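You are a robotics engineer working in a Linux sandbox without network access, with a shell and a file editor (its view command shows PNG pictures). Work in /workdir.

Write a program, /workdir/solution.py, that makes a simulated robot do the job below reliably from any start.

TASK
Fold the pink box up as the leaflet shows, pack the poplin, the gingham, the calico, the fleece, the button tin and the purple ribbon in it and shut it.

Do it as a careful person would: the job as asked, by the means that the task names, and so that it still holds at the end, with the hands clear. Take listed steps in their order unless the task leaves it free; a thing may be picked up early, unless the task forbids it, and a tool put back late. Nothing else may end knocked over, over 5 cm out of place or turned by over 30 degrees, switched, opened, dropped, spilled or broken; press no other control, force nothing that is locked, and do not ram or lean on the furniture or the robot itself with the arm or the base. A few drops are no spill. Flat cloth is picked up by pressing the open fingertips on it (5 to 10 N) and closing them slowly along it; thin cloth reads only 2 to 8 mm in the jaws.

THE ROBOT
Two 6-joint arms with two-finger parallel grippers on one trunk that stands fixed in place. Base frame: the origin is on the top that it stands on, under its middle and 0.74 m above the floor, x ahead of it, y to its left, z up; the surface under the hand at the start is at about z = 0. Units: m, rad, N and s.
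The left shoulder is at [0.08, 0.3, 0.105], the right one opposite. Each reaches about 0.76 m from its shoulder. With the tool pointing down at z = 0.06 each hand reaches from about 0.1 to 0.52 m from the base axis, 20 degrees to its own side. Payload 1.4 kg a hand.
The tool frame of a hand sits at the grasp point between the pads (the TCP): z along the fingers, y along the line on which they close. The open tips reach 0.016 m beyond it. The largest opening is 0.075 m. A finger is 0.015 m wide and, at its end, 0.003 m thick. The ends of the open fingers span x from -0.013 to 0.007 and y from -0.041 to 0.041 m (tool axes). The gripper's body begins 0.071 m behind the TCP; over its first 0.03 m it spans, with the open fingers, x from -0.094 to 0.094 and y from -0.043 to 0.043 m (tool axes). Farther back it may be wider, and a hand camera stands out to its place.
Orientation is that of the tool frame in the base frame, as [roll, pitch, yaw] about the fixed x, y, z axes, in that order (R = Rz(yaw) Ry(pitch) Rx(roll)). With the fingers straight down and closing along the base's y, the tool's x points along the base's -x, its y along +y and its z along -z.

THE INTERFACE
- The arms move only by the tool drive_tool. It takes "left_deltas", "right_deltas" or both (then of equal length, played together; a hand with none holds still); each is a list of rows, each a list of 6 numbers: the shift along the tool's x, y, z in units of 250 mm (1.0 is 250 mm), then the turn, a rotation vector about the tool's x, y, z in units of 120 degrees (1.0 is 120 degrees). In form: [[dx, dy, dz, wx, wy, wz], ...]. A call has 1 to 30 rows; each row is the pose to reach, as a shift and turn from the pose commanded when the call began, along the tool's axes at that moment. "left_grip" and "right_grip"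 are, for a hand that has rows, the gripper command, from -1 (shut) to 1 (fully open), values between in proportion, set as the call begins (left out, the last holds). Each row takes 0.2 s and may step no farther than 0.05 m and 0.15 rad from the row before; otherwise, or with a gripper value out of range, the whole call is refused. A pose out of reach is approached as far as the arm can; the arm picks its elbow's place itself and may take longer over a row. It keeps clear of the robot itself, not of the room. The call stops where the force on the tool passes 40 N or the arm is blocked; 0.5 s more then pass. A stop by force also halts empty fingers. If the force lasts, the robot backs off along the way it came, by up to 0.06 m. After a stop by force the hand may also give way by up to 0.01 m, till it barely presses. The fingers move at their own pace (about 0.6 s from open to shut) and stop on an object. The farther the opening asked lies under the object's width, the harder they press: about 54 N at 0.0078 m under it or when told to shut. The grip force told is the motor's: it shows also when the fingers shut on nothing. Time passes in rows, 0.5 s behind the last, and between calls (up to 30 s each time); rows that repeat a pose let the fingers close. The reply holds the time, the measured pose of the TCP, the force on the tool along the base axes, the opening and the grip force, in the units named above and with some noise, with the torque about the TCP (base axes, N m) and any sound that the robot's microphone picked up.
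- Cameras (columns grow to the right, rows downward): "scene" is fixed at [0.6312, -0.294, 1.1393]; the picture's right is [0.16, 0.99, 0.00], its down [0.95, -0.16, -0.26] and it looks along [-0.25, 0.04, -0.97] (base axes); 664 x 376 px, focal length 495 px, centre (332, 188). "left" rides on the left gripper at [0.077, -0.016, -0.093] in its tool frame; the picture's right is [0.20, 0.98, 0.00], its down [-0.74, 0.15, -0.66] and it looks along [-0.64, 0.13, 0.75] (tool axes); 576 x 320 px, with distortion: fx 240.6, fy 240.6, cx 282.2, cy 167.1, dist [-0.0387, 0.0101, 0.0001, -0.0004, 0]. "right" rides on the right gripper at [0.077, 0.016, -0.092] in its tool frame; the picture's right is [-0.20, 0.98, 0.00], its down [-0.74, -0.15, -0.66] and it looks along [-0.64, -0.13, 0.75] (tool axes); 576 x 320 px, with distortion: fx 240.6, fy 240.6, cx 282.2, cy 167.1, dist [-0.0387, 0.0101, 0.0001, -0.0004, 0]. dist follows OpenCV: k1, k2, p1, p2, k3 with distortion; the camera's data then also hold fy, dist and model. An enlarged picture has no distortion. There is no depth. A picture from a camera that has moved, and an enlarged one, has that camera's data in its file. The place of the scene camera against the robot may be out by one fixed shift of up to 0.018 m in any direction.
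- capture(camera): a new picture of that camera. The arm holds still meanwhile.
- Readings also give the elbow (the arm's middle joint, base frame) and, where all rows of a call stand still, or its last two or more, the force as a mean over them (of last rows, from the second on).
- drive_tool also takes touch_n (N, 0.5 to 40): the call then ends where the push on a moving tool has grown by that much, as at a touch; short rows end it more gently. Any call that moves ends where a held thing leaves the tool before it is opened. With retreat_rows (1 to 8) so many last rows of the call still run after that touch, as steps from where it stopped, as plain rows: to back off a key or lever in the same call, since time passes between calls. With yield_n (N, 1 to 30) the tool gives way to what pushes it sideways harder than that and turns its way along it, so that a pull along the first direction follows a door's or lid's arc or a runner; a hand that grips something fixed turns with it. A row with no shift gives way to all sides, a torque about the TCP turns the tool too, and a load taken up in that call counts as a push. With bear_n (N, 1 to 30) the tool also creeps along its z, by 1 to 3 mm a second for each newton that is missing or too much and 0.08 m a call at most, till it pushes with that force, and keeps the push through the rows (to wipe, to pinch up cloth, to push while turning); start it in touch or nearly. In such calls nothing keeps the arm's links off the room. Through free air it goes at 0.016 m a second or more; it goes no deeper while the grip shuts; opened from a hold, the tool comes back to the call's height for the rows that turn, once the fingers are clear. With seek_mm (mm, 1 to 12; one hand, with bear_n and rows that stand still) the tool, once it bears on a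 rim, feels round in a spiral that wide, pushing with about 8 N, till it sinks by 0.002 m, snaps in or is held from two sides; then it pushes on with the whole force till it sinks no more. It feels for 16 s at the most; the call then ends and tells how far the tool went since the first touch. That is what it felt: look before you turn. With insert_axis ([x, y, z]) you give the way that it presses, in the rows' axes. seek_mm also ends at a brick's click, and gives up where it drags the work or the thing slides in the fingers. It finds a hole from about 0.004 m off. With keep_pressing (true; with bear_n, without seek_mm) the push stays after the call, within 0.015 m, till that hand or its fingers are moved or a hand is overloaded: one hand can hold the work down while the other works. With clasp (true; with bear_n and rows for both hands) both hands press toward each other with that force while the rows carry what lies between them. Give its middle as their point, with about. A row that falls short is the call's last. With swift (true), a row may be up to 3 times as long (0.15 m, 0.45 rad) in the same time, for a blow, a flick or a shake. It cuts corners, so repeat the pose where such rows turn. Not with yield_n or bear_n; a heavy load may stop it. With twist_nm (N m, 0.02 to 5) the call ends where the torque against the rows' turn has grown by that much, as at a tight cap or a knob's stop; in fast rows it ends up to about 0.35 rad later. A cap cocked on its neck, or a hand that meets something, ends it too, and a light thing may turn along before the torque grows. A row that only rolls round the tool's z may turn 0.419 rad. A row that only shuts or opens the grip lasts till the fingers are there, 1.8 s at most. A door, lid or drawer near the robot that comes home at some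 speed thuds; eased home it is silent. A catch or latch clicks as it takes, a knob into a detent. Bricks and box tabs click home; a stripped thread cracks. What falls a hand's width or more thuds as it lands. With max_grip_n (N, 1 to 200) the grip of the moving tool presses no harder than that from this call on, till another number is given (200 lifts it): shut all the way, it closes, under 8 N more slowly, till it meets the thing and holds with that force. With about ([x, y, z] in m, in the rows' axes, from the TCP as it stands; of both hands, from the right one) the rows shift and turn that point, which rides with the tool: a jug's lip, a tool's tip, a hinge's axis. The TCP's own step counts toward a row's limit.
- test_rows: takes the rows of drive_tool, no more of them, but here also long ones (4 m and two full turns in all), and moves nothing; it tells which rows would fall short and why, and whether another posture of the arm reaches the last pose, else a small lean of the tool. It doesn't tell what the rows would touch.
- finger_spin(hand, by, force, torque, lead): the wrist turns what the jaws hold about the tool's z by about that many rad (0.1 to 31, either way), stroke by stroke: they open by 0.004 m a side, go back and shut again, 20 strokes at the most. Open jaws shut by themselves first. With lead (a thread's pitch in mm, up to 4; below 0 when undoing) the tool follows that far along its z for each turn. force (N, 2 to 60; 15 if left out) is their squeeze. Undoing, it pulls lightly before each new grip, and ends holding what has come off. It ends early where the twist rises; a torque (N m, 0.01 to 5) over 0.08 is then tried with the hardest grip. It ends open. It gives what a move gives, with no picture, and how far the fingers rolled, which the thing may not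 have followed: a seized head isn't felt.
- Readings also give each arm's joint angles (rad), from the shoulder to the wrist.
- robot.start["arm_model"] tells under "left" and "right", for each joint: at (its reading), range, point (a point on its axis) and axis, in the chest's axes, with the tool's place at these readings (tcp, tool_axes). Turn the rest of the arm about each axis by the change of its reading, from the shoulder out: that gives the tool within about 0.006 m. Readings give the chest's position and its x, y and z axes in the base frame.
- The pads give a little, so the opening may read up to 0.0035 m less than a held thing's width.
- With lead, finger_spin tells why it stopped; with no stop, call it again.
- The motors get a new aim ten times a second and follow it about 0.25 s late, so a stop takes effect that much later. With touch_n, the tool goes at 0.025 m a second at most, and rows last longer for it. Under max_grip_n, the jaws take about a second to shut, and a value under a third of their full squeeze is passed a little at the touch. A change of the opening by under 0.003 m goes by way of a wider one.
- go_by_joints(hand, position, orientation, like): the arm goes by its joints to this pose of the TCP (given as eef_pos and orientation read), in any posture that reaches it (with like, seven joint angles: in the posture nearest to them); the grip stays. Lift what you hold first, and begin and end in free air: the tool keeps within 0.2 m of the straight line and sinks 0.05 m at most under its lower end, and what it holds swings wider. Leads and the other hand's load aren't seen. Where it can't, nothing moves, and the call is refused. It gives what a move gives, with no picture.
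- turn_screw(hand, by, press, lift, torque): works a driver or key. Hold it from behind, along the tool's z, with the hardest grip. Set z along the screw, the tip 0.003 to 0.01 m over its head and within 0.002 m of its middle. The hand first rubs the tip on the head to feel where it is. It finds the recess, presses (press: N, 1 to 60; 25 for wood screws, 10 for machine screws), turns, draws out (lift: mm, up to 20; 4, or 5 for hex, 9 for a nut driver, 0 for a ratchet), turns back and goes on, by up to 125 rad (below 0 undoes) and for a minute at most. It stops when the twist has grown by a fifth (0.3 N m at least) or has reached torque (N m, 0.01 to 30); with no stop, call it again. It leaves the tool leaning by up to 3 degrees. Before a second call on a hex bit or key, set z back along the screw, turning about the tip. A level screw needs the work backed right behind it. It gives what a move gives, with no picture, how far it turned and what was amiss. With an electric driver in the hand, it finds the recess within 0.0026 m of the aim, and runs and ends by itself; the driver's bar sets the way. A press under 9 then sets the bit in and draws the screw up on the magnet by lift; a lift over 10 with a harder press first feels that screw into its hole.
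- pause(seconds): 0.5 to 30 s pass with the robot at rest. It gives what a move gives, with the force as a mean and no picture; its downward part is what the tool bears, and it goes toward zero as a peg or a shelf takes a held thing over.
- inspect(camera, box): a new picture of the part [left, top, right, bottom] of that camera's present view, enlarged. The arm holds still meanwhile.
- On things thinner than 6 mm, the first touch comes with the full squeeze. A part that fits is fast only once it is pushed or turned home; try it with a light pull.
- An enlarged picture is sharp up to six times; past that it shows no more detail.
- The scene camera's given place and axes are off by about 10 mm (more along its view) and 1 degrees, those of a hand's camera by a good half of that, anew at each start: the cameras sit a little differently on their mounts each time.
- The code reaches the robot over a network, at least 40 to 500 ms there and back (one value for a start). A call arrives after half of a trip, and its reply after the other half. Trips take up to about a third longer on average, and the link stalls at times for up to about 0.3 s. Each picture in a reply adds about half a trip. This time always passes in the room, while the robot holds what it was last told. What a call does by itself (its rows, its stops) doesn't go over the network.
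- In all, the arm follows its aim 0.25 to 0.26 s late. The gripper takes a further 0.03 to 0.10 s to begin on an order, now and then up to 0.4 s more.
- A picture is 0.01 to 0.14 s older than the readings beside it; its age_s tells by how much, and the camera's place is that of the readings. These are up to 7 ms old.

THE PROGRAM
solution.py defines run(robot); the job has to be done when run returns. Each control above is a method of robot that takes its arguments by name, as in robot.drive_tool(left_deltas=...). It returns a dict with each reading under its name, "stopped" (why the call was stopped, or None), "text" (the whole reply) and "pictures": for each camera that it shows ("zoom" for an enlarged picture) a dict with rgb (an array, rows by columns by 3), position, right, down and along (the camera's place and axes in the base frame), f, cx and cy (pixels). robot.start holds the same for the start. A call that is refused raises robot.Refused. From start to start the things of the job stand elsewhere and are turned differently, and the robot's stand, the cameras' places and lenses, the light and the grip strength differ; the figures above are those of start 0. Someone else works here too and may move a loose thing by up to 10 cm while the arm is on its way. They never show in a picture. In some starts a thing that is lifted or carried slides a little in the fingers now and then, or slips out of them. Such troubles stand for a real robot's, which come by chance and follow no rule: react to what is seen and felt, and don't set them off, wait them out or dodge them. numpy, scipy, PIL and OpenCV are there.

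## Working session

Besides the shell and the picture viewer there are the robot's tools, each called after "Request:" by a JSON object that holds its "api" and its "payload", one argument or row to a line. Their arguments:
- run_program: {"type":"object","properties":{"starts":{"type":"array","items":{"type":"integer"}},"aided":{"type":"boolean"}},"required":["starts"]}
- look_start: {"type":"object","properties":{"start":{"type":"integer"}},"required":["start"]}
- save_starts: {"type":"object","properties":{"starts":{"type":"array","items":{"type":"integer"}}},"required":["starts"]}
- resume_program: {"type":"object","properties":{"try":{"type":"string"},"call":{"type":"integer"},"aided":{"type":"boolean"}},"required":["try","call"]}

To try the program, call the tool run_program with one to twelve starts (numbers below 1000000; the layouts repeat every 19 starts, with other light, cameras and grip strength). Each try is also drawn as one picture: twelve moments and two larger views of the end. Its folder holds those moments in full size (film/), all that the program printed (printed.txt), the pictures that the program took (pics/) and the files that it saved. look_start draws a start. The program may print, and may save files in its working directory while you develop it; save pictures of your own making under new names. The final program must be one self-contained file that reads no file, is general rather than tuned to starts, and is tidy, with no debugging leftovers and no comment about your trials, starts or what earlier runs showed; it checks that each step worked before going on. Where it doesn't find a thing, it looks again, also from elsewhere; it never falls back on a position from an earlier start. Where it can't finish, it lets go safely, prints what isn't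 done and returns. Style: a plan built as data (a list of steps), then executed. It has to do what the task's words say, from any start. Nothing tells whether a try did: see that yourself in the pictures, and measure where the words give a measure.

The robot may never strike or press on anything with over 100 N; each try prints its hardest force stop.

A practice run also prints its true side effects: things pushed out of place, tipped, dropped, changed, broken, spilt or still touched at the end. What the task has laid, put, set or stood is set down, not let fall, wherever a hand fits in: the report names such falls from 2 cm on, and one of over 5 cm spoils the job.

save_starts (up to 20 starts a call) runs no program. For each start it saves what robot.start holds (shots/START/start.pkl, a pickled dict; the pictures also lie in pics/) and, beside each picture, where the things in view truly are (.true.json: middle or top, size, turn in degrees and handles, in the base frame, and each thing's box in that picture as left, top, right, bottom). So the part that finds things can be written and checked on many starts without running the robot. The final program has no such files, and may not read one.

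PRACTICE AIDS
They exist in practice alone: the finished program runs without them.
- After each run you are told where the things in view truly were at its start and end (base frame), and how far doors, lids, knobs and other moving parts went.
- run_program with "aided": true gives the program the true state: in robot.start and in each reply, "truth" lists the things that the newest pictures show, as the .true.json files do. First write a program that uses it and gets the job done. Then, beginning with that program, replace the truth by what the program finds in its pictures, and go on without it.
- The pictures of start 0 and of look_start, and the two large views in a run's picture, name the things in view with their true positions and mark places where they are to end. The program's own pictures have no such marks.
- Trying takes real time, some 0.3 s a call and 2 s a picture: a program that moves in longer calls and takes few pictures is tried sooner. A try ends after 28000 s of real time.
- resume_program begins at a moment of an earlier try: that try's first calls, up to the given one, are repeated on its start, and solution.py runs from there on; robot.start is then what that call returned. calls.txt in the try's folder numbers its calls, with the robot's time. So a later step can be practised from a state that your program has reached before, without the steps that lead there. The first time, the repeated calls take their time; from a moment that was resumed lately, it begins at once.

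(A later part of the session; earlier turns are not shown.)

Request:
{"api": "run_program", "payload": {
  "starts": [132,208,206,111,203,207,152,153,154,156],
  "aided": true
}}

```text
start 132: the program ran to its end; ended at 1416 s after 740 calls; force stops 0; side effects: none; picture: runs/106_start132/film.png
truly, at the start (base frame, m): pink box middle [0.28, -0.251, 0.002], turned 114.0 degrees; poplin middle [0.216, 0.015, 0.016], turned 98.0 degrees; pink box inside top [0.278, -0.252, 0.003], turned 114.0 degrees; gingham middle [0.208, 0.127, 0.016], turned 93.0 degrees; calico middle [0.294, 0.022, 0.016], turned 92.0 degrees; fleece middle [0.285, 0.134, 0.016], turned 97.0 degrees; button tin middle [0.371, 0.034, 0.017], turned 95.0 degrees; purple ribbon middle [0.363, 0.134, 0.017], turned 95.0 degrees; pink box left front ear middle [0.413, -0.325, 0.002], turned to 0.0 degrees (shut 90.0, open 0.0); pink box front wall middle [0.363, -0.214, 0.002], turned to -0.0 degrees (shut 90.0, open 0.0); pink box wall top middle [0.384, -0.205, 0.002], turned to -0.0 degrees (shut 90.0, open 0.0); pink box left side middle [0.328, -0.362, 0.002], turned to 0.0 degrees (shut 90.0, open 0.0); pink box inner wall middle [0.405, -0.196, 0.002], turned to 0.0 degrees (shut 90.0, open 0.0); pink box left back ear middle [0.245, -0.398, 0.002], turned to 0.0 degrees (shut 90.0, open 0.0); pink box back wall middle [0.196, -0.288, 0.002], turned to -0.0 degrees (shut 90.0, open 0.0); pink box right front ear middle [0.316, -0.103, 0.002], turned to 0.0 degrees (shut 90.0, open 0.0)
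truly, at the end (base frame, m): pink box middle [0.313, -0.187, 0.002], turned -88.0 degrees; pink box inside top [0.314, -0.187, 0.003], turned -88.0 degrees; calico middle [0.316, -0.189, 0.011], turned 3.0 degrees; fleece middle [0.319, -0.189, 0.027], turned 2.0 degrees; button tin middle [0.284, -0.133, 0.012], turned 84.0 degrees; purple ribbon middle [0.345, -0.13, 0.012], turned 68.0 degrees; pink box right lid wing middle [0.318, -0.285, 0.024], turned to 87.0 degrees (shut 90.0, open 0.0); pink box right side middle [0.316, -0.289, 0.021], turned to 89.1 degrees (shut 90.0, open 0.0); pink box wall top middle [0.244, -0.189, 0.041], turned to 88.5 degrees (shut 90.0, open 0.0); pink box lid middle [0.317, -0.187, 0.039], turned to 90.7 degrees (shut 90.0, open 0.0); pink box lid flap middle [0.251, -0.189, 0.022], turned to 89.7 degrees (shut 90.0, open 0.0); pink box front wall middle [0.241, -0.189, 0.021], turned to 89.2 degrees (shut 90.0, open 0.0); pink box back wall middle [0.384, -0.185, 0.021], turned to 90.6 degrees (shut 90.0, open 0.0); pink box left front ear middle [0.242, -0.111, 0.021], turned to 89.5 degrees (shut 90.0, open 0.0); pink box left lid wing middle [0.312, -0.089, 0.024], turned to 87.0 degrees (shut 90.0, open 0.0); pink box left side middle [0.31, -0.085, 0.021], turned to 89.1 degrees (shut 90.0, open 0.0)
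truly, parts that move: pink box left front ear turns from 90 (shut) to 0 (open) degrees: 0 at the start, -31.2 to 151.4 on the way, 89.5 at the end; pink box front wall turns from 90 (shut) to 0 (open) degrees: -0 at the start, -0.5 to 90.9 on the way, 89.2 at the end; pink box wall top turns from 90 (shut) to 0 (open) degrees: -0 at the start, -0.1 to 98.5 on the way, 88.5 at the end; pink box left side turns from 90 (shut) to 0 (open) degrees: 0 at the start, 0 to 148.8 on the way, 89.1 at the end; pink box inner wall turns from 90 (shut) to 0 (open) degrees: 0 at the start, 0 to 107 on the way, 90.5 at the end; pink box left back ear turns from 90 (shut) to 0 (open) degrees: 0 at the start, -31.9 to 152.8 on the way, 88.5 at the end; pink box back wall turns from 90 (shut) to 0 (open) degrees: -0 at the start, -1.3 to 90.7 on the way, 90.6 at the end; pink box right front ear turns from 90 (shut) to 0 (open) degrees: 0 at the start, -27.8 to 150.3 on the way, 89.5 at the end

start 208: the program ran to its end; ended at 1441 s after 756 calls; force stops 0; side effects: none; picture: runs/106_start208/film.png
truly, at the start (base frame, m): pink box middle [0.28, -0.251, 0.002], turned 114.0 degrees; poplin middle [0.216, 0.015, 0.016], turned 98.0 degrees; pink box inside top [0.278, -0.252, 0.003], turned 114.0 degrees; gingham middle [0.208, 0.127, 0.016], turned 93.0 degrees; calico middle [0.294, 0.022, 0.016], turned 92.0 degrees; fleece middle [0.285, 0.134, 0.016], turned 97.0 degrees; button tin middle [0.371, 0.034, 0.017], turned 95.0 degrees; purple ribbon middle [0.363, 0.134, 0.017], turned 95.0 degrees; pink box left front ear middle [0.413, -0.325, 0.002], turned to 0.0 degrees (shut 90.0, open 0.0); pink box front wall middle [0.363, -0.214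, 0.002], turned to -0.0 degrees (shut 90.0, open 0.0); pink box wall top middle [0.384, -0.205, 0.002], turned to -0.0 degrees (shut 90.0, open 0.0); pink box left side middle [0.328, -0.362, 0.002], turned to 0.0 degrees (shut 90.0, open 0.0); pink box inner wall middle [0.405, -0.196, 0.002], turned to 0.0 degrees (shut 90.0, open 0.0); pink box left back ear middle [0.245, -0.398, 0.002], turned to 0.0 degrees (shut 90.0, open 0.0); pink box back wall middle [0.196, -0.288, 0.002], turned to -0.0 degrees (shut 90.0, open 0.0); pink box right front ear middle [0.316, -0.103, 0.002], turned to 0.0 degrees (shut 90.0, open 0.0)
truly, at the end (base frame, m): pink box middle [0.312, -0.186, 0.002], turned -89.0 degrees; pink box inside top [0.314, -0.186, 0.003], turned -89.0 degrees; calico middle [0.318, -0.186, 0.011], turned 3.0 degrees; fleece middle [0.321, -0.184, 0.027], turned 1.0 degrees; button tin middle [0.285, -0.128, 0.012], turned 83.0 degrees; purple ribbon middle [0.344, -0.127, 0.012], turned 63.0 degrees; pink box right lid wing middle [0.316, -0.284, 0.024], turned to 87.0 degrees (shut 90.0, open 0.0); pink box right side middle [0.314, -0.288, 0.021], turned to 89.0 degrees (shut 90.0, open 0.0); pink box wall top middle [0.244, -0.187, 0.041], turned to 89.0 degrees (shut 90.0, open 0.0); pink box lid middle [0.317, -0.186, 0.039], turned to 90.7 degrees (shut 90.0, open 0.0); pink box lid flap middle [0.251, -0.187, 0.022], turned to 89.7 degrees (shut 90.0, open 0.0); pink box front wall middle [0.24, -0.187, 0.021], turned to 89.2 degrees (shut 90.0, open 0.0); pink box back wall middle [0.384, -0.185, 0.021], turned to 90.6 degrees (shut 90.0, open 0.0); pink box left front ear middle [0.243, -0.109, 0.021], turned to 89.5 degrees (shut 90.0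, open 0.0); pink box left lid wing middle [0.313, -0.088, 0.024], turned to 87.0 degrees (shut 90.0, open 0.0); pink box left side middle [0.311, -0.084, 0.021], turned to 89.1 degrees (shut 90.0, open 0.0)
truly, parts that move: pink box left front ear turns from 90 (shut) to 0 (open) degrees: 0 at the start, -30 to 151.7 on the way, 89.5 at the end; pink box front wall turns from 90 (shut) to 0 (open) degrees: -0 at the start, -0.4 to 90.8 on the way, 89.2 at the end; pink box wall top turns from 90 (shut) to 0 (open) degrees: -0 at the start, -0.1 to 98.5 on the way, 89 at the end; pink box left side turns from 90 (shut) to 0 (open) degrees: 0 at the start, 0 to 148.5 on the way, 89.1 at the end; pink box inner wall turns from 90 (shut) to 0 (open) degrees: 0 at the start, 0 to 109.4 on the way, 89.9 at the end; pink box left back ear turns from 90 (shut) to 0 (open) degrees: 0 at the start, -30.7 to 152.7 on the way, 87.4 at the end; pink box back wall turns from 90 (shut) to 0 (open) degrees: -0 at the start, -1.4 to 90.7 on the way, 90.6 at the end; pink box right front ear turns from 90 (shut) to 0 (open) degrees: 0 at the start, -28.9 to 150.6 on the way, 89.5 at the end

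start 206: the program ran to its end; ended at 1578 s after 824 calls; force stops 1, the hardest at 40 N; side effects: none; picture: runs/106_start206/film.png
truly, at the start (base frame, m): pink box middle [0.267, -0.214, 0.002], turned 83.0 degrees; poplin middle [0.356, 0.011, 0.016], turned 158.0 degrees; pink box inside top [0.265, -0.214, 0.003], turned 83.0 degrees; gingham middle [0.255, 0.059, 0.016], turned 153.0 degrees; calico middle [0.389, 0.081, 0.016], turned 152.0 degrees; fleece middle [0.288, 0.13, 0.016], turned 157.0 degrees; button tin middle [0.416, 0.155, 0.017], turned 155.0 degrees; purple ribbon middle [0.326, 0.197, 0.017], turned 155.0 degrees; pink box inner wall middle [0.402, -0.231, 0.002], turned to 0.0 degrees (shut 90.0, open 0.0); pink box wall top middle [0.38, -0.228, 0.002], turned to -0.0 degrees (shut 90.0, open 0.0); pink box left front ear middle [0.344, -0.345, 0.002], turned to 0.0 degrees (shut 90.0, open 0.0); pink box front wall middle [0.357, -0.225, 0.002], turned to -0.0 degrees (shut 90.0, open 0.0); pink box left side middle [0.252, -0.334, 0.002], turned to 0.0 degrees (shut 90.0, open 0.0); goods board middle [0.338, 0.105, 0.004], turned 155.0 degrees; pink box right front ear middle [0.374, -0.105, 0.002], turned to 0.0 degrees (shut 90.0, open 0.0); pink box right side middle [0.282, -0.093, 0.002], turned to 0.0 degrees (shut 90.0, open 0.0)
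truly, at the end (base frame, m): pink box middle [0.307, -0.192, 0.002], turned -86.0 degrees; pink box inside top [0.309, -0.191, 0.003], turned -86.0 degrees; calico middle [0.313, -0.133, 0.011], turned -176.0 degrees; fleece middle [0.311, -0.131, 0.027], turned -177.0 degrees; pink box right lid wing middle [0.317, -0.289, 0.024], turned to 87.0 degrees (shut 90.0, open 0.0); pink box right side middle [0.314, -0.293, 0.021], turned to 89.1 degrees (shut 90.0, open 0.0); pink box wall top middle [0.239, -0.196, 0.041], turned to 88.5 degrees (shut 90.0, open 0.0); pink box lid middle [0.312, -0.191, 0.039], turned to 91.0 degrees (shut 90.0, open 0.0); pink box lid flap middle [0.246, -0.196, 0.022], turned to 89.4 degrees (shut 90.0, open 0.0); pink box inner wall middle [0.243, -0.196, 0.022], turned to 90.4 degrees (shut 90.0, open 0.0); pink box front wall middle [0.236, -0.196, 0.021], turned to 89.2 degrees (shut 90.0, open 0.0); pink box back wall middle [0.379, -0.187, 0.021], turned to 90.6 degrees (shut 90.0, open 0.0); pink box left front ear middle [0.234, -0.119, 0.021], turned to 89.5 degrees (shut 90.0, open 0.0); pink box left lid wing middle [0.303, -0.094, 0.024], turned to 87.1 degrees (shut 90.0, open 0.0); pink box left side middle [0.3, -0.09, 0.021], turned to 89.7 degrees (shut 90.0, open 0.0); goods board middle [0.338, 0.105, 0.004], turned 155.0 degrees
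truly, parts that move: pink box inner wall turns from 90 (shut) to 0 (open) degrees: 0 at the start, 0 to 108.6 on the way, 90.4 at the end; pink box wall top turns from 90 (shut) to 0 (open) degrees: -0 at the start, -0 to 98.6 on the way, 88.5 at the end; pink box left front ear turns from 90 (shut) to 0 (open) degrees: 0 at the start, -32.4 to 151.7 on the way, 89.5 at the end; pink box front wall turns from 90 (shut) to 0 (open) degrees: -0 at the start, -0.5 to 90.6 on the way, 89.2 at the end; pink box left side turns from 90 (shut) to 0 (open) degrees: 0 at the start, 0 to 149 on the way, 89.7 at the end; pink box right front ear turns from 90 (shut) to 0 (open) degrees: 0 at the start, -27.8 to 150.4 on the way, 89.5 at the end; pink box right side turns from 90 (shut) to 0 (open) degrees: 0 at the start, 0 to 148 on the way, 89.1 at the end; pink box left back ear turns from 90 (shut) to 0 (open) degrees: 0 at the start, -33.1 to 151.7 on the way, 89.5 at the end

start 111: the program ran to its end; ended at 1307 s after 700 calls; force stops 0; side effects: none; picture: runs/106_start111/film.png
truly, at the start (base frame, m): pink box middle [0.267, -0.214, 0.002], turned 83.0 degrees; poplin middle [0.356, 0.011, 0.016], turned 158.0 degrees; pink box inside top [0.265, -0.214, 0.003], turned 83.0 degrees; gingham middle [0.255, 0.059, 0.016], turned 153.0 degrees; calico middle [0.389, 0.081, 0.016], turned 152.0 degrees; fleece middle [0.288, 0.13, 0.016], turned 157.0 degrees; button tin middle [0.416, 0.155, 0.017], turned 155.0 degrees; pink box inner wall middle [0.402, -0.231, 0.002], turned to 0.0 degrees (shut 90.0, open 0.0); pink box wall top middle [0.38, -0.228, 0.002], turned to -0.0 degrees (shut 90.0, open 0.0); pink box left front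 ear middle [0.344, -0.345, 0.002], turned to 0.0 degrees (shut 90.0, open 0.0); pink box front wall middle [0.357, -0.225, 0.002], turned to -0.0 degrees (shut 90.0, open 0.0); pink box left side middle [0.252, -0.334, 0.002], turned to 0.0 degrees (shut 90.0, open 0.0); goods board middle [0.338, 0.105, 0.004], turned 155.0 degrees; pink box right front ear middle [0.374, -0.105, 0.002], turned to 0.0 degrees (shut 90.0, open 0.0); pink box right side middle [0.282, -0.093, 0.002], turned to 0.0 degrees (shut 90.0, open 0.0); pink box left back ear middle [0.162, -0.322, 0.002], turned to 0.0 degrees (shut 90.0, open 0.0)
truly, at the end (base frame, m): pink box middle [0.317, -0.186, 0.002], turned -85.0 degrees; poplin middle [0.321, -0.187, 0.011], turned 4.0 degrees; pink box inside top [0.319, -0.186, 0.003], turned -85.0 degrees; gingham middle [0.323, -0.187, 0.027], turned 6.0 degrees; calico middle [0.32, -0.128, 0.011], turned -174.0 degrees; fleece middle [0.32, -0.129, 0.027], turned -176.0 degrees; button tin middle [0.416, 0.155, 0.017], turned 155.0 degrees; purple ribbon middle [0.326, 0.197, 0.017], turned 155.0 degrees; goods board middle [0.338, 0.105, 0.004], turned 155.0 degrees; pink box right side middle [0.325, -0.288, 0.021], turned to 88.8 degrees (shut 90.0, open 0.0); leaflet middle [0.03, -0.654, 0.133], turned 93.0 degrees; pink box left lid wing middle [0.464, -0.068, 0.07], turned to 50.0 degrees (shut 90.0, open 0.0); pink box left side middle [0.309, -0.085, 0.021], turned to 89.3 degrees (shut 90.0, open 0.0); pink box right back ear middle [0.392, -0.26, 0.021], turned to 88.8 degrees (shut 90.0, open 0.0); pink box right lid wing middle [0.481, -0.28, 0.07], turned to 50.5 degrees (shut 90.0, open 0.0); pink box left back ear middle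 [0.379, -0.102, 0.021], turned to 89.3 degrees (shut 90.0, open 0.0)
truly, parts that move: pink box inner wall turns from 90 (shut) to 0 (open) degrees: 0 at the start, 0 to 108.6 on the way, 90.6 at the end; pink box wall top turns from 90 (shut) to 0 (open) degrees: -0 at the start, -0 to 98.5 on the way, 88.3 at the end; pink box left front ear turns from 90 (shut) to 0 (open) degrees: 0 at the start, -29.7 to 151.4 on the way, 89.5 at the end; pink box front wall turns from 90 (shut) to 0 (open) degrees: -0 at the start, -0.4 to 90.9 on the way, 89.2 at the end; pink box left side turns from 90 (shut) to 0 (open) degrees: 0 at the start, 0 to 148.5 on the way, 89.3 at the end; pink box right front ear turns from 90 (shut) to 0 (open) degrees: 0 at the start, -30.2 to 150.4 on the way, 89.5 at the end; pink box right side turns from 90 (shut) to 0 (open) degrees: 0 at the start, 0 to 148.6 on the way, 88.8 at the end; pink box left back ear turns from 90 (shut) to 0 (open) degrees: 0 at the start, -30.5 to 151.6 on the way, 89.3 at the end

start 203: the program ran to its end; ended at 1601 s after 820 calls; force stops 0; side effects: none; picture: runs/106_start203/film.png
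truly, at the start (base frame, m): pink box middle [0.338, -0.276, 0.002], turned -158.0 degrees; poplin middle [0.132, 0.081, 0.016], turned 36.0 degrees; pink box inside top [0.338, -0.277, 0.003], turned -158.0 degrees; gingham middle [0.227, 0.141, 0.016], turned 31.0 degrees; calico middle [0.175, 0.015, 0.016], turned 30.0 degrees; fleece middle [0.269, 0.076, 0.016], turned 35.0 degrees; button tin middle [0.223, -0.047, 0.017], turned 33.0 degrees; purple ribbon middle [0.306, 0.008, 0.017], turned 33.0 degrees; pink box back wall middle [0.373, -0.36, 0.002], turned to -0.0 degrees (shut 90.0, open 0.0); pink box left side middle [0.45, -0.23, 0.002], turned to 0.0 degrees (shut 90.0, open 0.0); pink box left back ear middle [0.484, -0.313, 0.002], turned to 0.0 degrees (shut 90.0, open 0.0); pink box front wall middle [0.303, -0.192, 0.002], turned to -0.0 degrees (shut 90.0, open 0.0); pink box lid middle [0.406, -0.44, 0.002], turned to -0.0 degrees (shut 90.0, open 0.0); pink box left lid wing middle [0.51, -0.399, 0.002], turned to 0.0 degrees (shut 90.0, open 0.0); pink box left front ear middle [0.414, -0.144, 0.002], turned to 0.0 degrees (shut 90.0, open 0.0); pink box wall top middle [0.294, -0.17, 0.002], turned to -0.0 degrees (shut 90.0, open 0.0)
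truly, at the end (base frame, m): pink box middle [0.308, -0.201, 0.002], turned -90.0 degrees; poplin middle [0.318, -0.142, 0.011], turned -180.0 degrees; pink box inside top [0.309, -0.201, 0.003], turned -90.0 degrees; gingham middle [0.316, -0.141, 0.027], turned 2.0 degrees; pink box right lid wing middle [0.31, -0.299, 0.024], turned to 87.0 degrees (shut 90.0, open 0.0); pink box wall top middle [0.239, -0.201, 0.041], turned to 88.2 degrees (shut 90.0, open 0.0); pink box right side middle [0.308, -0.303, 0.021], turned to 89.1 degrees (shut 90.0, open 0.0); pink box lid middle [0.312, -0.201, 0.039], turned to 91.0 degrees (shut 90.0, open 0.0); pink box lid flap middle [0.246, -0.201, 0.021], turned to 89.4 degrees (shut 90.0, open 0.0); pink box inner wall middle [0.243, -0.201, 0.022], turned to 90.8 degrees (shut 90.0, open 0.0); pink box front wall middle [0.236, -0.201, 0.021], turned to 89.2 degrees (shut 90.0, open 0.0); pink box back wall middle [0.379, -0.201, 0.021], turned to 90.6 degrees (shut 90.0, open 0.0); pink box left front ear middle [0.239, -0.124, 0.021], turned to 89.5 degrees (shut 90.0, open 0.0); pink box left lid wing middle [0.31, -0.103, 0.024], turned to 87.0 degrees (shut 90.0, open 0.0); pink box left side middle [0.307, -0.099, 0.021], turned to 89.1 degrees (shut 90.0, open 0.0); goods board middle [0.222, 0.046, 0.004], turned 33.0 degrees
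truly, parts that move: pink box back wall turns from 90 (shut) to 0 (open) degrees: -0 at the start, -1.1 to 90.7 on the way, 90.6 at the end; pink box left side turns from 90 (shut) to 0 (open) degrees: 0 at the start, 0 to 148.3 on the way, 89.1 at the end; pink box left back ear turns from 90 (shut) to 0 (open) degrees: 0 at the start, -29.8 to 151.8 on the way, 89.6 at the end; pink box front wall turns from 90 (shut) to 0 (open) degrees: -0 at the start, -0.2 to 90 on the way, 89.2 at the end; pink box lid turns from 90 (shut) to 0 (open) degrees: -0 at the start, -1 to 91 on the way, 91 at the end; pink box left lid wing turns from 90 (shut) to 0 (open) degrees: 0 at the start, 0 to 97.6 on the way, 87 at the end; pink box left front ear turns from 90 (shut) to 0 (open) degrees: 0 at the start, -29.1 to 151.5 on the way, 89.5 at the end; pink box wall top turns from 90 (shut) to 0 (open) degrees: -0 at the start, -0 to 98.1 on the way, 88.2 at the end

start 207: the program ran to its end; ended at 1425 s after 726 calls; force stops 0; side effects: none; picture: runs/106_start207/film.png
truly, at the start (base frame, m): pink box middle [0.283, -0.278, 0.002], turned 77.0 degrees; poplin middle [0.399, 0.056, 0.016], turned -117.0 degrees; gingham middle [0.341, -0.04, 0.016], turned -122.0 degrees; calico middle [0.331, 0.095, 0.016], turned -123.0 degrees; fleece middle [0.274, -0.001, 0.016], turned -118.0 degrees; button tin middle [0.261, 0.129, 0.017], turned -120.0 degrees; purple ribbon middle [0.21, 0.043, 0.017], turned -120.0 degrees; pink box wall top middle [0.394, -0.304, 0.002], turned to -0.0 degrees (shut 90.0, open 0.0); pink box inner wall middle [0.416, -0.309, 0.002], turned to 0.0 degrees (shut 90.0, open 0.0); pink box front wall middle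 [0.372, -0.298, 0.002], turned to -0.0 degrees (shut 90.0, open 0.0); pink box right front ear middle [0.4, -0.181, 0.002], turned to 0.0 degrees (shut 90.0, open 0.0); pink box left front ear middle [0.346, -0.416, 0.002], turned to 0.0 degrees (shut 90.0, open 0.0); pink box right side middle [0.31, -0.16, 0.002], turned to 0.0 degrees (shut 90.0, open 0.0); pink box left side middle [0.256, -0.396, 0.002], turned to 0.0 degrees (shut 90.0, open 0.0); pink box back wall middle [0.194, -0.257, 0.002], turned to -0.0 degrees (shut 90.0, open 0.0); pink box right back ear middle [0.222, -0.14, 0.002], turned to 0.0 degrees (shut 90.0, open 0.0)
truly, at the end (base frame, m): pink box middle [0.289, -0.223, 0.002], turned -84.0 degrees; pink box inside top [0.291, -0.223, 0.003], turned -84.0 degrees; calico middle [0.298, -0.222, 0.011], turned -176.0 degrees; button tin middle [0.257, -0.167, 0.012], turned -81.0 degrees; purple ribbon middle [0.315, -0.161, 0.012], turned -87.0 degrees; pink box left lid wing middle [0.281, -0.126, 0.024], turned to 87.0 degrees (shut 90.0, open 0.0); pink box left side middle [0.278, -0.122, 0.021], turned to 89.1 degrees (shut 90.0, open 0.0); pink box left front ear middle [0.213, -0.153, 0.021], turned to 89.5 degrees (shut 90.0, open 0.0); pink box lid middle [0.294, -0.222, 0.039], turned to 91.0 degrees (shut 90.0, open 0.0); pink box wall top middle [0.221, -0.23, 0.041], turned to 87.5 degrees (shut 90.0, open 0.0); pink box lid flap middle [0.228, -0.23, 0.022], turned to 89.4 degrees (shut 90.0, open 0.0); pink box inner wall middle [0.225, -0.23, 0.022], turned to 91.4 degrees (shut 90.0, open 0.0); pink box front wall middle [0.218, -0.231, 0.021], turned to 89.2 degrees (shut 90.0, open 0.0); pink box back wall middle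 [0.36, -0.215, 0.021], turned to 90.6 degrees (shut 90.0, open 0.0); pink box right lid wing middle [0.302, -0.32, 0.024], turned to 87.0 degrees (shut 90.0, open 0.0); goods board middle [0.303, 0.047, 0.004], turned -120.0 degrees
truly, parts that move: pink box wall top turns from 90 (shut) to 0 (open) degrees: -0 at the start, -0 to 98.4 on the way, 87.5 at the end; pink box inner wall turns from 90 (shut) to 0 (open) degrees: 0 at the start, 0 to 108.9 on the way, 91.4 at the end; pink box front wall turns from 90 (shut) to 0 (open) degrees: -0 at the start, -0.3 to 89.9 on the way, 89.2 at the end; pink box right front ear turns from 90 (shut) to 0 (open) degrees: 0 at the start, -27.8 to 151 on the way, 89.5 at the end; pink box left front ear turns from 90 (shut) to 0 (open) degrees: 0 at the start, -28.4 to 151.7 on the way, 89.5 at the end; pink box right side turns from 90 (shut) to 0 (open) degrees: 0 at the start, 0 to 148 on the way, 89.1 at the end; pink box left side turns from 90 (shut) to 0 (open) degrees: 0 at the start, 0 to 148.2 on the way, 89.1 at the end; pink box back wall turns from 90 (shut) to 0 (open) degrees: -0 at the start, -1.8 to 90.7 on the way, 90.6 at the end

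start 152: the program ran to its end; ended at 1518 s after 791 calls; force stops 0; side effects: none; picture: runs/106_start152/film.png
truly, at the start (base frame, m): pink box middle [0.357, -0.29, 0.002], turned -179.0 degrees; poplin middle [0.311, 0.153, 0.016], turned -5.0 degrees; pink box inside top [0.357, -0.292, 0.003], turned -179.0 degrees; gingham middle [0.421, 0.137, 0.016], turned -10.0 degrees; calico middle [0.3, 0.076, 0.016], turned -11.0 degrees; fleece middle [0.411, 0.06, 0.016], turned -6.0 degrees; button tin middle [0.296, -0.003, 0.017], turned -8.0 degrees; purple ribbon middle [0.395, -0.016, 0.017], turned -8.0 degrees; pink box left side middle [0.479, -0.289, 0.002], turned to 0.0 degrees (shut 90.0, open 0.0); pink box back wall middle [0.358, -0.382, 0.002], turned to -0.0 degrees (shut 90.0, open 0.0); pink box front wall middle [0.356, -0.199, 0.002], turned to -0.0 degrees (shut 90.0, open 0.0); pink box left back ear middle [0.479, -0.379, 0.002], turned to 0.0 degrees (shut 90.0, open 0.0); pink box left front ear middle [0.477, -0.197, 0.002], turned to 0.0 degrees (shut 90.0, open 0.0); pink box wall top middle [0.356, -0.176, 0.002], turned to -0.0 degrees (shut 90.0, open 0.0); pink box inner wall middle [0.356, -0.154, 0.002], turned to 0.0 degrees (shut 90.0, open 0.0); pink box right side middle [0.236, -0.292, 0.002], turned to 0.0 degrees (shut 90.0, open 0.0)
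truly, at the end (base frame, m): pink box middle [0.299, -0.175, 0.002], turned -89.0 degrees; poplin middle [0.306, -0.115, 0.011], turned 5.0 degrees; pink box inside top [0.301, -0.175, 0.003], turned -89.0 degrees; gingham middle [0.303, -0.114, 0.027], turned 0.0 degrees; calico middle [0.306, -0.173, 0.011], turned 180.0 degrees; fleece middle [0.306, -0.173, 0.027], turned 4.0 degrees; pink box right lid wing middle [0.304, -0.272, 0.024], turned to 87.0 degrees (shut 90.0, open 0.0); pink box right side middle [0.301, -0.277, 0.021], turned to 89.1 degrees (shut 90.0, open 0.0); pink box right front ear middle [0.232, -0.254, 0.021], turned to 89.5 degrees (shut 90.0, open 0.0); pink box wall top middle [0.23, -0.176, 0.041], turned to 89.6 degrees (shut 90.0, open 0.0); pink box lid middle [0.304, -0.175, 0.039], turned to 90.9 degrees (shut 90.0, open 0.0); pink box lid flap middle [0.238, -0.176, 0.022], turned to 89.4 degrees (shut 90.0, open 0.0); pink box inner wall middle [0.234, -0.176, 0.022], turned to 89.4 degrees (shut 90.0, open 0.0); pink box front wall middle [0.227, -0.176, 0.021], turned to 89.2 degrees (shut 90.0, open 0.0); pink box back wall middle [0.37, -0.173, 0.021], turned to 90.6 degrees (shut 90.0, open 0.0); pink box left front ear middle [0.229, -0.099, 0.021], turned to 89.5 degrees (shut 90.0, open 0.0)
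truly, parts that move: pink box left side turns from 90 (shut) to 0 (open) degrees: 0 at the start, 0 to 148.8 on the way, 89.1 at the end; pink box back wall turns from 90 (shut) to 0 (open) degrees: -0 at the start, -1.1 to 90.7 on the way, 90.6 at the end; pink box front wall turns from 90 (shut) to 0 (open) degrees: -0 at the start, -0.1 to 89.9 on the way, 89.2 at the end; pink box left back ear turns from 90 (shut) to 0 (open) degrees: 0 at the start, -32 to 151.5 on the way, 89.5 at the end; pink box left front ear turns from 90 (shut) to 0 (open) degrees: 0 at the start, -31.3 to 151.7 on the way, 89.5 at the end; pink box wall top turns from 90 (shut) to 0 (open) degrees: -0 at the start, -0.1 to 98.1 on the way, 89.6 at the end; pink box inner wall turns from 90 (shut) to 0 (open) degrees: 0 at the start, 0 to 108.2 on the way, 89.4 at the end; pink box right side turns from 90 (shut) to 0 (open) degrees: 0 at the start, 0 to 148 on the way, 89.1 at the end

start 153: the program ran to its end; ended at 1326 s after 713 calls; force stops 0; side effects: none; picture: runs/106_start153/film.png
truly, at the start (base frame, m): pink box middle [0.29, -0.253, 0.002], turned 83.0 degrees; poplin middle [0.37, 0.06, 0.016], turned -116.0 degrees; pink box inside top [0.288, -0.253, 0.003], turned 83.0 degrees; gingham middle [0.314, -0.037, 0.016], turned -121.0 degrees; calico middle [0.302, 0.099, 0.016], turned -122.0 degrees; fleece middle [0.246, 0.001, 0.016], turned -117.0 degrees; button tin middle [0.231, 0.132, 0.017], turned -119.0 degrees; purple ribbon middle [0.182, 0.044, 0.017], turned -119.0 degrees; pink box wall top middle [0.403, -0.267, 0.002], turned to -0.0 degrees (shut 90.0, open 0.0); pink box front wall middle [0.38, -0.264, 0.002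], turned to -0.0 degrees (shut 90.0, open 0.0); pink box inner wall middle [0.425, -0.269, 0.002], turned to 0.0 degrees (shut 90.0, open 0.0); pink box left front ear middle [0.367, -0.384, 0.002], turned to 0.0 degrees (shut 90.0, open 0.0); pink box left side middle [0.275, -0.373, 0.002], turned to 0.0 degrees (shut 90.0, open 0.0); pink box right front ear middle [0.396, -0.144, 0.002], turned to 0.0 degrees (shut 90.0, open 0.0); pink box right side middle [0.304, -0.133, 0.002], turned to 0.0 degrees (shut 90.0, open 0.0); pink box back wall middle [0.199, -0.242, 0.002], turned to -0.0 degrees (shut 90.0, open 0.0)
truly, at the end (base frame, m): pink box middle [0.3, -0.214, 0.002], turned -88.0 degrees; pink box inside top [0.301, -0.214, 0.003], turned -88.0 degrees; calico middle [0.311, -0.213, 0.011], turned -179.0 degrees; fleece middle [0.309, -0.214, 0.027], turned -175.0 degrees; button tin middle [0.274, -0.156, 0.012], turned -121.0 degrees; purple ribbon middle [0.331, -0.155, 0.012], turned -93.0 degrees; pink box right lid wing middle [0.306, -0.312, 0.024], turned to 87.0 degrees (shut 90.0, open 0.0); pink box wall top middle [0.231, -0.217, 0.041], turned to 88.0 degrees (shut 90.0, open 0.0); pink box right side middle [0.304, -0.316, 0.021], turned to 89.1 degrees (shut 90.0, open 0.0); pink box lid middle [0.304, -0.214, 0.039], turned to 91.0 degrees (shut 90.0, open 0.0); pink box inner wall middle [0.235, -0.217, 0.022], turned to 90.9 degrees (shut 90.0, open 0.0); pink box lid flap middle [0.238, -0.217, 0.021], turned to 89.4 degrees (shut 90.0, open 0.0); pink box front wall middle [0.228, -0.217, 0.021], turned to 89.2 degrees (shut 90.0, open 0.0); pink box back wall middle [0.371, -0.211, 0.021], turned to 90.6 degrees (shut 90.0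, open 0.0); pink box left front ear middle [0.228, -0.139, 0.021], turned to 89.5 degrees (shut 90.0, open 0.0); pink box left lid wing middle [0.298, -0.116, 0.024], turned to 87.0 degrees (shut 90.0, open 0.0)
truly, parts that move: pink box wall top turns from 90 (shut) to 0 (open) degrees: -0 at the start, -0 to 98.4 on the way, 88 at the end; pink box front wall turns from 90 (shut) to 0 (open) degrees: -0 at the start, -0.3 to 89.9 on the way, 89.2 at the end; pink box inner wall turns from 90 (shut) to 0 (open) degrees: 0 at the start, 0 to 109.3 on the way, 90.9 at the end; pink box left front ear turns from 90 (shut) to 0 (open) degrees: 0 at the start, -27.8 to 151.8 on the way, 89.5 at the end; pink box left side turns from 90 (shut) to 0 (open) degrees: 0 at the start, 0 to 148 on the way, 89.1 at the end; pink box right front ear turns from 90 (shut) to 0 (open) degrees: 0 at the start, -27.8 to 150.3 on the way, 89.5 at the end; pink box right side turns from 90 (shut) to 0 (open) degrees: 0 at the start, 0 to 148 on the way, 89.1 at the end; pink box back wall turns from 90 (shut) to 0 (open) degrees: -0 at the start, -1.8 to 90.7 on the way, 90.6 at the end

start 154: the program ran to its end; ended at 1665 s after 808 calls; force stops 0; side effects: none; picture: runs/106_start154/film.png
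truly, at the start (base frame, m): pink box middle [0.333, -0.275, 0.002], turned -151.0 degrees; poplin middle [0.353, 0.139, 0.016], turned -77.0 degrees; pink box inside top [0.334, -0.276, 0.003], turned -151.0 degrees; gingham middle [0.372, 0.029, 0.016], turned -82.0 degrees; calico middle [0.276, 0.125, 0.016], turned -83.0 degrees; fleece middle [0.295, 0.015, 0.016], turned -78.0 degrees; button tin middle [0.2, 0.105, 0.017], turned -80.0 degrees; purple ribbon middle [0.218, 0.007, 0.017], turned -80.0 degrees; pink box back wall middle [0.376, -0.355, 0.002], turned to -0.0 degrees (shut 90.0, open 0.0); pink box left back ear middle [0.482, -0.297, 0.002], turned to 0.0 degrees (shut 90.0, open 0.0); pink box left side middle [0.439, -0.217, 0.002], turned to 0.0 degrees (shut 90.0, open 0.0); pink box lid middle [0.417, -0.43, 0.002], turned to 0.0 degrees (shut 90.0, open 0.0); pink box left lid wing middle [0.516, -0.379, 0.002], turned to 0.0 degrees (shut 90.0, open 0.0); pink box front wall middle [0.289, -0.194, 0.002], turned to -0.0 degrees (shut 90.0, open 0.0); pink box left front ear middle [0.395, -0.136, 0.002], turned to 0.0 degrees (shut 90.0, open 0.0); pink box wall top middle [0.278, -0.174, 0.002], turned to -0.0 degrees (shut 90.0, open 0.0)
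truly, at the end (base frame, m): pink box middle [0.293, -0.175, 0.002], turned -84.0 degrees; poplin middle [0.29, -0.116, 0.011], turned -175.0 degrees; pink box inside top [0.295, -0.175, 0.003], turned -84.0 degrees; gingham middle [0.293, -0.114, 0.027], turned -175.0 degrees; calico middle [0.299, -0.173, 0.011], turned -173.0 degrees; fleece middle [0.298, -0.173, 0.027], turned -175.0 degrees; pink box right lid wing middle [0.305, -0.272, 0.025], turned to 87.0 degrees (shut 90.0, open 0.0); pink box right front ear middle [0.233, -0.259, 0.021], turned to 89.5 degrees (shut 90.0, open 0.0); pink box right side middle [0.303, -0.277, 0.021], turned to 89.0 degrees (shut 90.0, open 0.0); pink box wall top middle [0.225, -0.182, 0.041], turned to 88.9 degrees (shut 90.0, open 0.0); pink box lid middle [0.298, -0.175, 0.039], turned to 90.7 degrees (shut 90.0, open 0.0); pink box lid flap middle [0.232, -0.181, 0.022], turned to 89.7 degrees (shut 90.0, open 0.0); pink box front wall middle [0.222, -0.182, 0.021], turned to 89.2 degrees (shut 90.0, open 0.0); pink box back wall middle [0.364, -0.168, 0.021], turned to 90.6 degrees (shut 90.0, open 0.0); pink box left front ear middle [0.218, -0.105, 0.021], turned to 89.5 degrees (shut 90.0, open 0.0); pink box left lid wing middle [0.286, -0.078, 0.025], turned to 87.0 degrees (shut 90.0, open 0.0)
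truly, parts that move: pink box back wall turns from 90 (shut) to 0 (open) degrees: -0 at the start, -1 to 90.7 on the way, 90.6 at the end; pink box left back ear turns from 90 (shut) to 0 (open) degrees: 0 at the start, -33.4 to 151.3 on the way, 89.3 at the end; pink box left side turns from 90 (shut) to 0 (open) degrees: 0 at the start, -0.1 to 149.1 on the way, 89 at the end; pink box lid turns from 90 (shut) to 0 (open) degrees: 0 at the start, -0.9 to 90.7 on the way, 90.7 at the end; pink box left lid wing turns from 90 (shut) to 0 (open) degrees: 0 at the start, 0 to 97 on the way, 87 at the end; pink box front wall turns from 90 (shut) to 0 (open) degrees: -0 at the start, -0.2 to 90 on the way, 89.2 at the end; pink box left front ear turns from 90 (shut) to 0 (open) degrees: 0 at the start, -32.7 to 152.3 on the way, 89.5 at the end; pink box wall top turns from 90 (shut) to 0 (open) degrees: -0 at the start, -0 to 98.2 on the way, 88.9 at the end

start 156: the program ran to its end; ended at 1441 s after 728 calls; force stops 0; side effects: none; picture: runs/106_start156/film.png
truly, at the start (base frame, m): pink box middle [0.268, -0.232, 0.002], turned 81.0 degrees; poplin middle [0.231, 0.073, 0.016], turned 84.0 degrees; gingham middle [0.249, 0.183, 0.016], turned 79.0 degrees; calico middle [0.308, 0.061, 0.016], turned 78.0 degrees; fleece middle [0.326, 0.171, 0.016], turned 83.0 degrees; button tin middle [0.386, 0.054, 0.017], turned 81.0 degrees; purple ribbon middle [0.401, 0.153, 0.017], turned 81.0 degrees; pink box inner wall middle [0.403, -0.254, 0.002], turned to 0.0 degrees (shut 90.0, open 0.0); pink box wall top middle [0.381, -0.25, 0.002], turned to -0.0 degrees (shut 90.0, open 0.0); pink box front wall middle [0.358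, -0.247, 0.002], turned to -0.0 degrees (shut 90.0, open 0.0); pink box left front ear middle [0.341, -0.366, 0.002], turned to 0.0 degrees (shut 90.0, open 0.0); pink box left side middle [0.249, -0.352, 0.002], turned to 0.0 degrees (shut 90.0, open 0.0); pink box right front ear middle [0.378, -0.127, 0.002], turned to 0.0 degrees (shut 90.0, open 0.0); goods board middle [0.317, 0.116, 0.004], turned 81.0 degrees; pink box right side middle [0.287, -0.113, 0.002], turned to 0.0 degrees (shut 90.0, open 0.0); pink box back wall middle [0.178, -0.218, 0.002], turned to -0.0 degrees (shut 90.0, open 0.0)
truly, at the end (base frame, m): pink box middle [0.308, -0.179, 0.002], turned -91.0 degrees; pink box inside top [0.31, -0.179, 0.003], turned -91.0 degrees; calico middle [0.32, -0.178, 0.011], turned 1.0 degrees; button tin middle [0.284, -0.119, 0.012], turned 103.0 degrees; purple ribbon middle [0.345, -0.121, 0.012], turned 44.0 degrees; pink box right lid wing middle [0.309, -0.276, 0.025], turned to 86.9 degrees (shut 90.0, open 0.0); pink box right side middle [0.307, -0.281, 0.021], turned to 89.0 degrees (shut 90.0, open 0.0); pink box lid middle [0.312, -0.179, 0.039], turned to 90.6 degrees (shut 90.0, open 0.0); pink box wall top middle [0.239, -0.178, 0.041], turned to 88.2 degrees (shut 90.0, open 0.0); pink box lid flap middle [0.246, -0.178, 0.022], turned to 89.8 degrees (shut 90.0, open 0.0); pink box front wall middle [0.236, -0.178, 0.021], turned to 89.2 degrees (shut 90.0, open 0.0); pink box back wall middle [0.379, -0.179, 0.021], turned to 90.6 degrees (shut 90.0, open 0.0); pink box left front ear middle [0.24, -0.1, 0.021], turned to 89.5 degrees (shut 90.0, open 0.0); pink box left lid wing middle [0.311, -0.081, 0.025], turned to 87.0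 degrees (shut 90.0, open 0.0); pink box left side middle [0.309, -0.077, 0.021], turned to 89.0 degrees (shut 90.0, open 0.0); goods board middle [0.317, 0.116, 0.004], turned 81.0 degrees
truly, parts that move: pink box inner wall turns from 90 (shut) to 0 (open) degrees: 0 at the start, 0 to 109.6 on the way, 90.7 at the end; pink box wall top turns from 90 (shut) to 0 (open) degrees: -0 at the start, -0 to 98.1 on the way, 88.2 at the end; pink box front wall turns from 90 (shut) to 0 (open) degrees: -0 at the start, -0.3 to 90 on the way, 89.2 at the end; pink box left front ear turns from 90 (shut) to 0 (open) degrees: 0 at the start, -32.2 to 151.2 on the way, 89.5 at the end; pink box left side turns from 90 (shut) to 0 (open) degrees: 0 at the start, 0 to 149.1 on the way, 89 at the end; pink box right front ear turns from 90 (shut) to 0 (open) degrees: 0 at the start, -29.8 to 150.7 on the way, 89.5 at the end; pink box right side turns from 90 (shut) to 0 (open) degrees: 0 at the start, 0 to 148.5 on the way, 89 at the end; pink box back wall turns from 90 (shut) to 0 (open) degrees: -0 at the start, -1.2 to 90.7 on the way, 90.6 at the end
```

```bash
cd /workdir; for d in runs/106_*; do echo $d; grep 'FAILED\|Trace\|STOP' $d/log.txt | grep -v 'slipped from\|left the tool'; tail -n 3 $d/printed.txt; done; ls src; wc -l src/*
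```

```text
runs/106_start111
FAILED 643 pass_on the button tin is out of reach
FAILED 656 pass_on the button tin is out of reach
FAILED 667 pass_on the button tin is out of reach
FAILED 678 pass_on the button tin is out of reach
FAILED 689 pass_on the button tin is out of reach
FAILED 700 pass_on the button tin is out of reach
Trace pass_on:1800 < pack:1810 < pack:2087 < carry_out:1944 <run_path>.Failed: the button tin is out of reach
runs/106_start132
runs/106_start152
runs/106_start153
runs/106_start154
FAILED 663 pick the jaws have missed the fleece
runs/106_start156
runs/106_start203
FAILED 727 pick the purple ribbon is not where it was seen
runs/106_start206
STOP 298 stopped in row 6 (right hand): the force on the tool passed its limit at 40 N (the readings are from after the stop); the commanded pose is now the me
FAILED 298 move_together a move was cut short (stopped in row 6 (right hand): the force on the tool passed its limit at 40 N (the readings are from after the stop); the commanded pose is now the measured one)
FAILED 411 easiest the work is out of the right arm's reach
FAILED 647 pass_on the button tin is out of reach
FAILED 660 pass_on the button tin is out of reach
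FAILED 671 pass_on the button tin is out of reach
runs/106_start207
runs/106_start208
FAILED 320 easiest the work is out of the right arm's reach
FAILED 320 easiest the work is out of the right arm's reach
FAILED 320 easiest the work is out of the right arm's reach
a_geometry.py
b_arm.py
c_picture.py
d_box.py
e_calibrate.py
f_table.py
g_folding.py
h_shutting.py
i_items.py
j_job.py
k_plan.py
  109 src/a_geometry.py
  253 src/b_arm.py
   77 src/c_picture.py
  207 src/d_box.py
  151 src/e_calibrate.py
   57 src/f_table.py
  246 src/g_folding.py
  102 src/h_shutting.py
  145 src/i_items.py
  544 src/j_job.py
   74 src/k_plan.py
 1965 total
```

```bash
cd /workdir; cat dev/x.py; cat dev/seg.sh; grep -n 'STEP\|FAILED\|STOP' runs/106_start206/log.txt | cut -c1-200 | head -80
```

```text
_pack=Job.pack; _tr=transfers; _run=run; MODE=[None]
def run(robot):
    t=[t for t in robot.start['truth'] if t['name']=='pink box'][0]
    MODE[0]={(.28,114):'end',(.267,83):'fwd'}.get((t['centre'][0],t['yaw'])); log('mode',MODE); _run(robot)
def transfers(arm,thing,goal,walls,others):
    if MODE[0]=='end' and thing.name in('poplin','calico') and thing.T[2,3]>.005:
        s=1 if thing.name=='poplin' else 2
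        others=np.r_[others,apply(thing.T,mm(*[(x,27,16) for x in np.arange(-20,(-3,9)[s-1],2)]))]
    return _tr(arm,thing,goal,walls,others)
def pack(self,name):
    if MODE[0]=='fwd': self.in_box=lambda s: Job.in_box(self,(s[0],-37,s[2]) if s[1]==-25 else s)
    try: _pack(self,name)
    finally: self.__dict__.pop('in_box',None)
PLAN=[(*s[:2],pack,*s[3:]) if s[2] is _pack else s for s in PLAN]
#!/bin/bash
# seg.sh run start step [strip]
awk -v a="== $(($3-1)) " -v b="== $3 " 'BEGIN{p=('$3'==0)} index($0,a)==1{p=1} p{print} index($0,b)==1{p=0}' /workdir/runs/$1_start$2/log.txt | grep -v '  way\|^STOP.*left the tool\|FAILED.*slipped' | sed "s/ \(${4:-XX}\)-\?[0-9]*//g" | cut -c1-170
134:STOP 298 stopped in row 6 (right hand): the force on the tool passed its limit at 40 N (the readings are from after the stop); the commanded pose is now the me
135:FAILED 298 move_together a move was cut short (stopped in row 6 (right hand): the force on the tool passed its limit at 40 N (the readings are from after the stop); the commanded pose is now the m
218:FAILED 411 easiest the work is out of the right arm's reach
397:FAILED 647 pass_on the button tin is out of reach
405:FAILED 660 pass_on the button tin is out of reach
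411:FAILED 671 pass_on the button tin is out of reach
```

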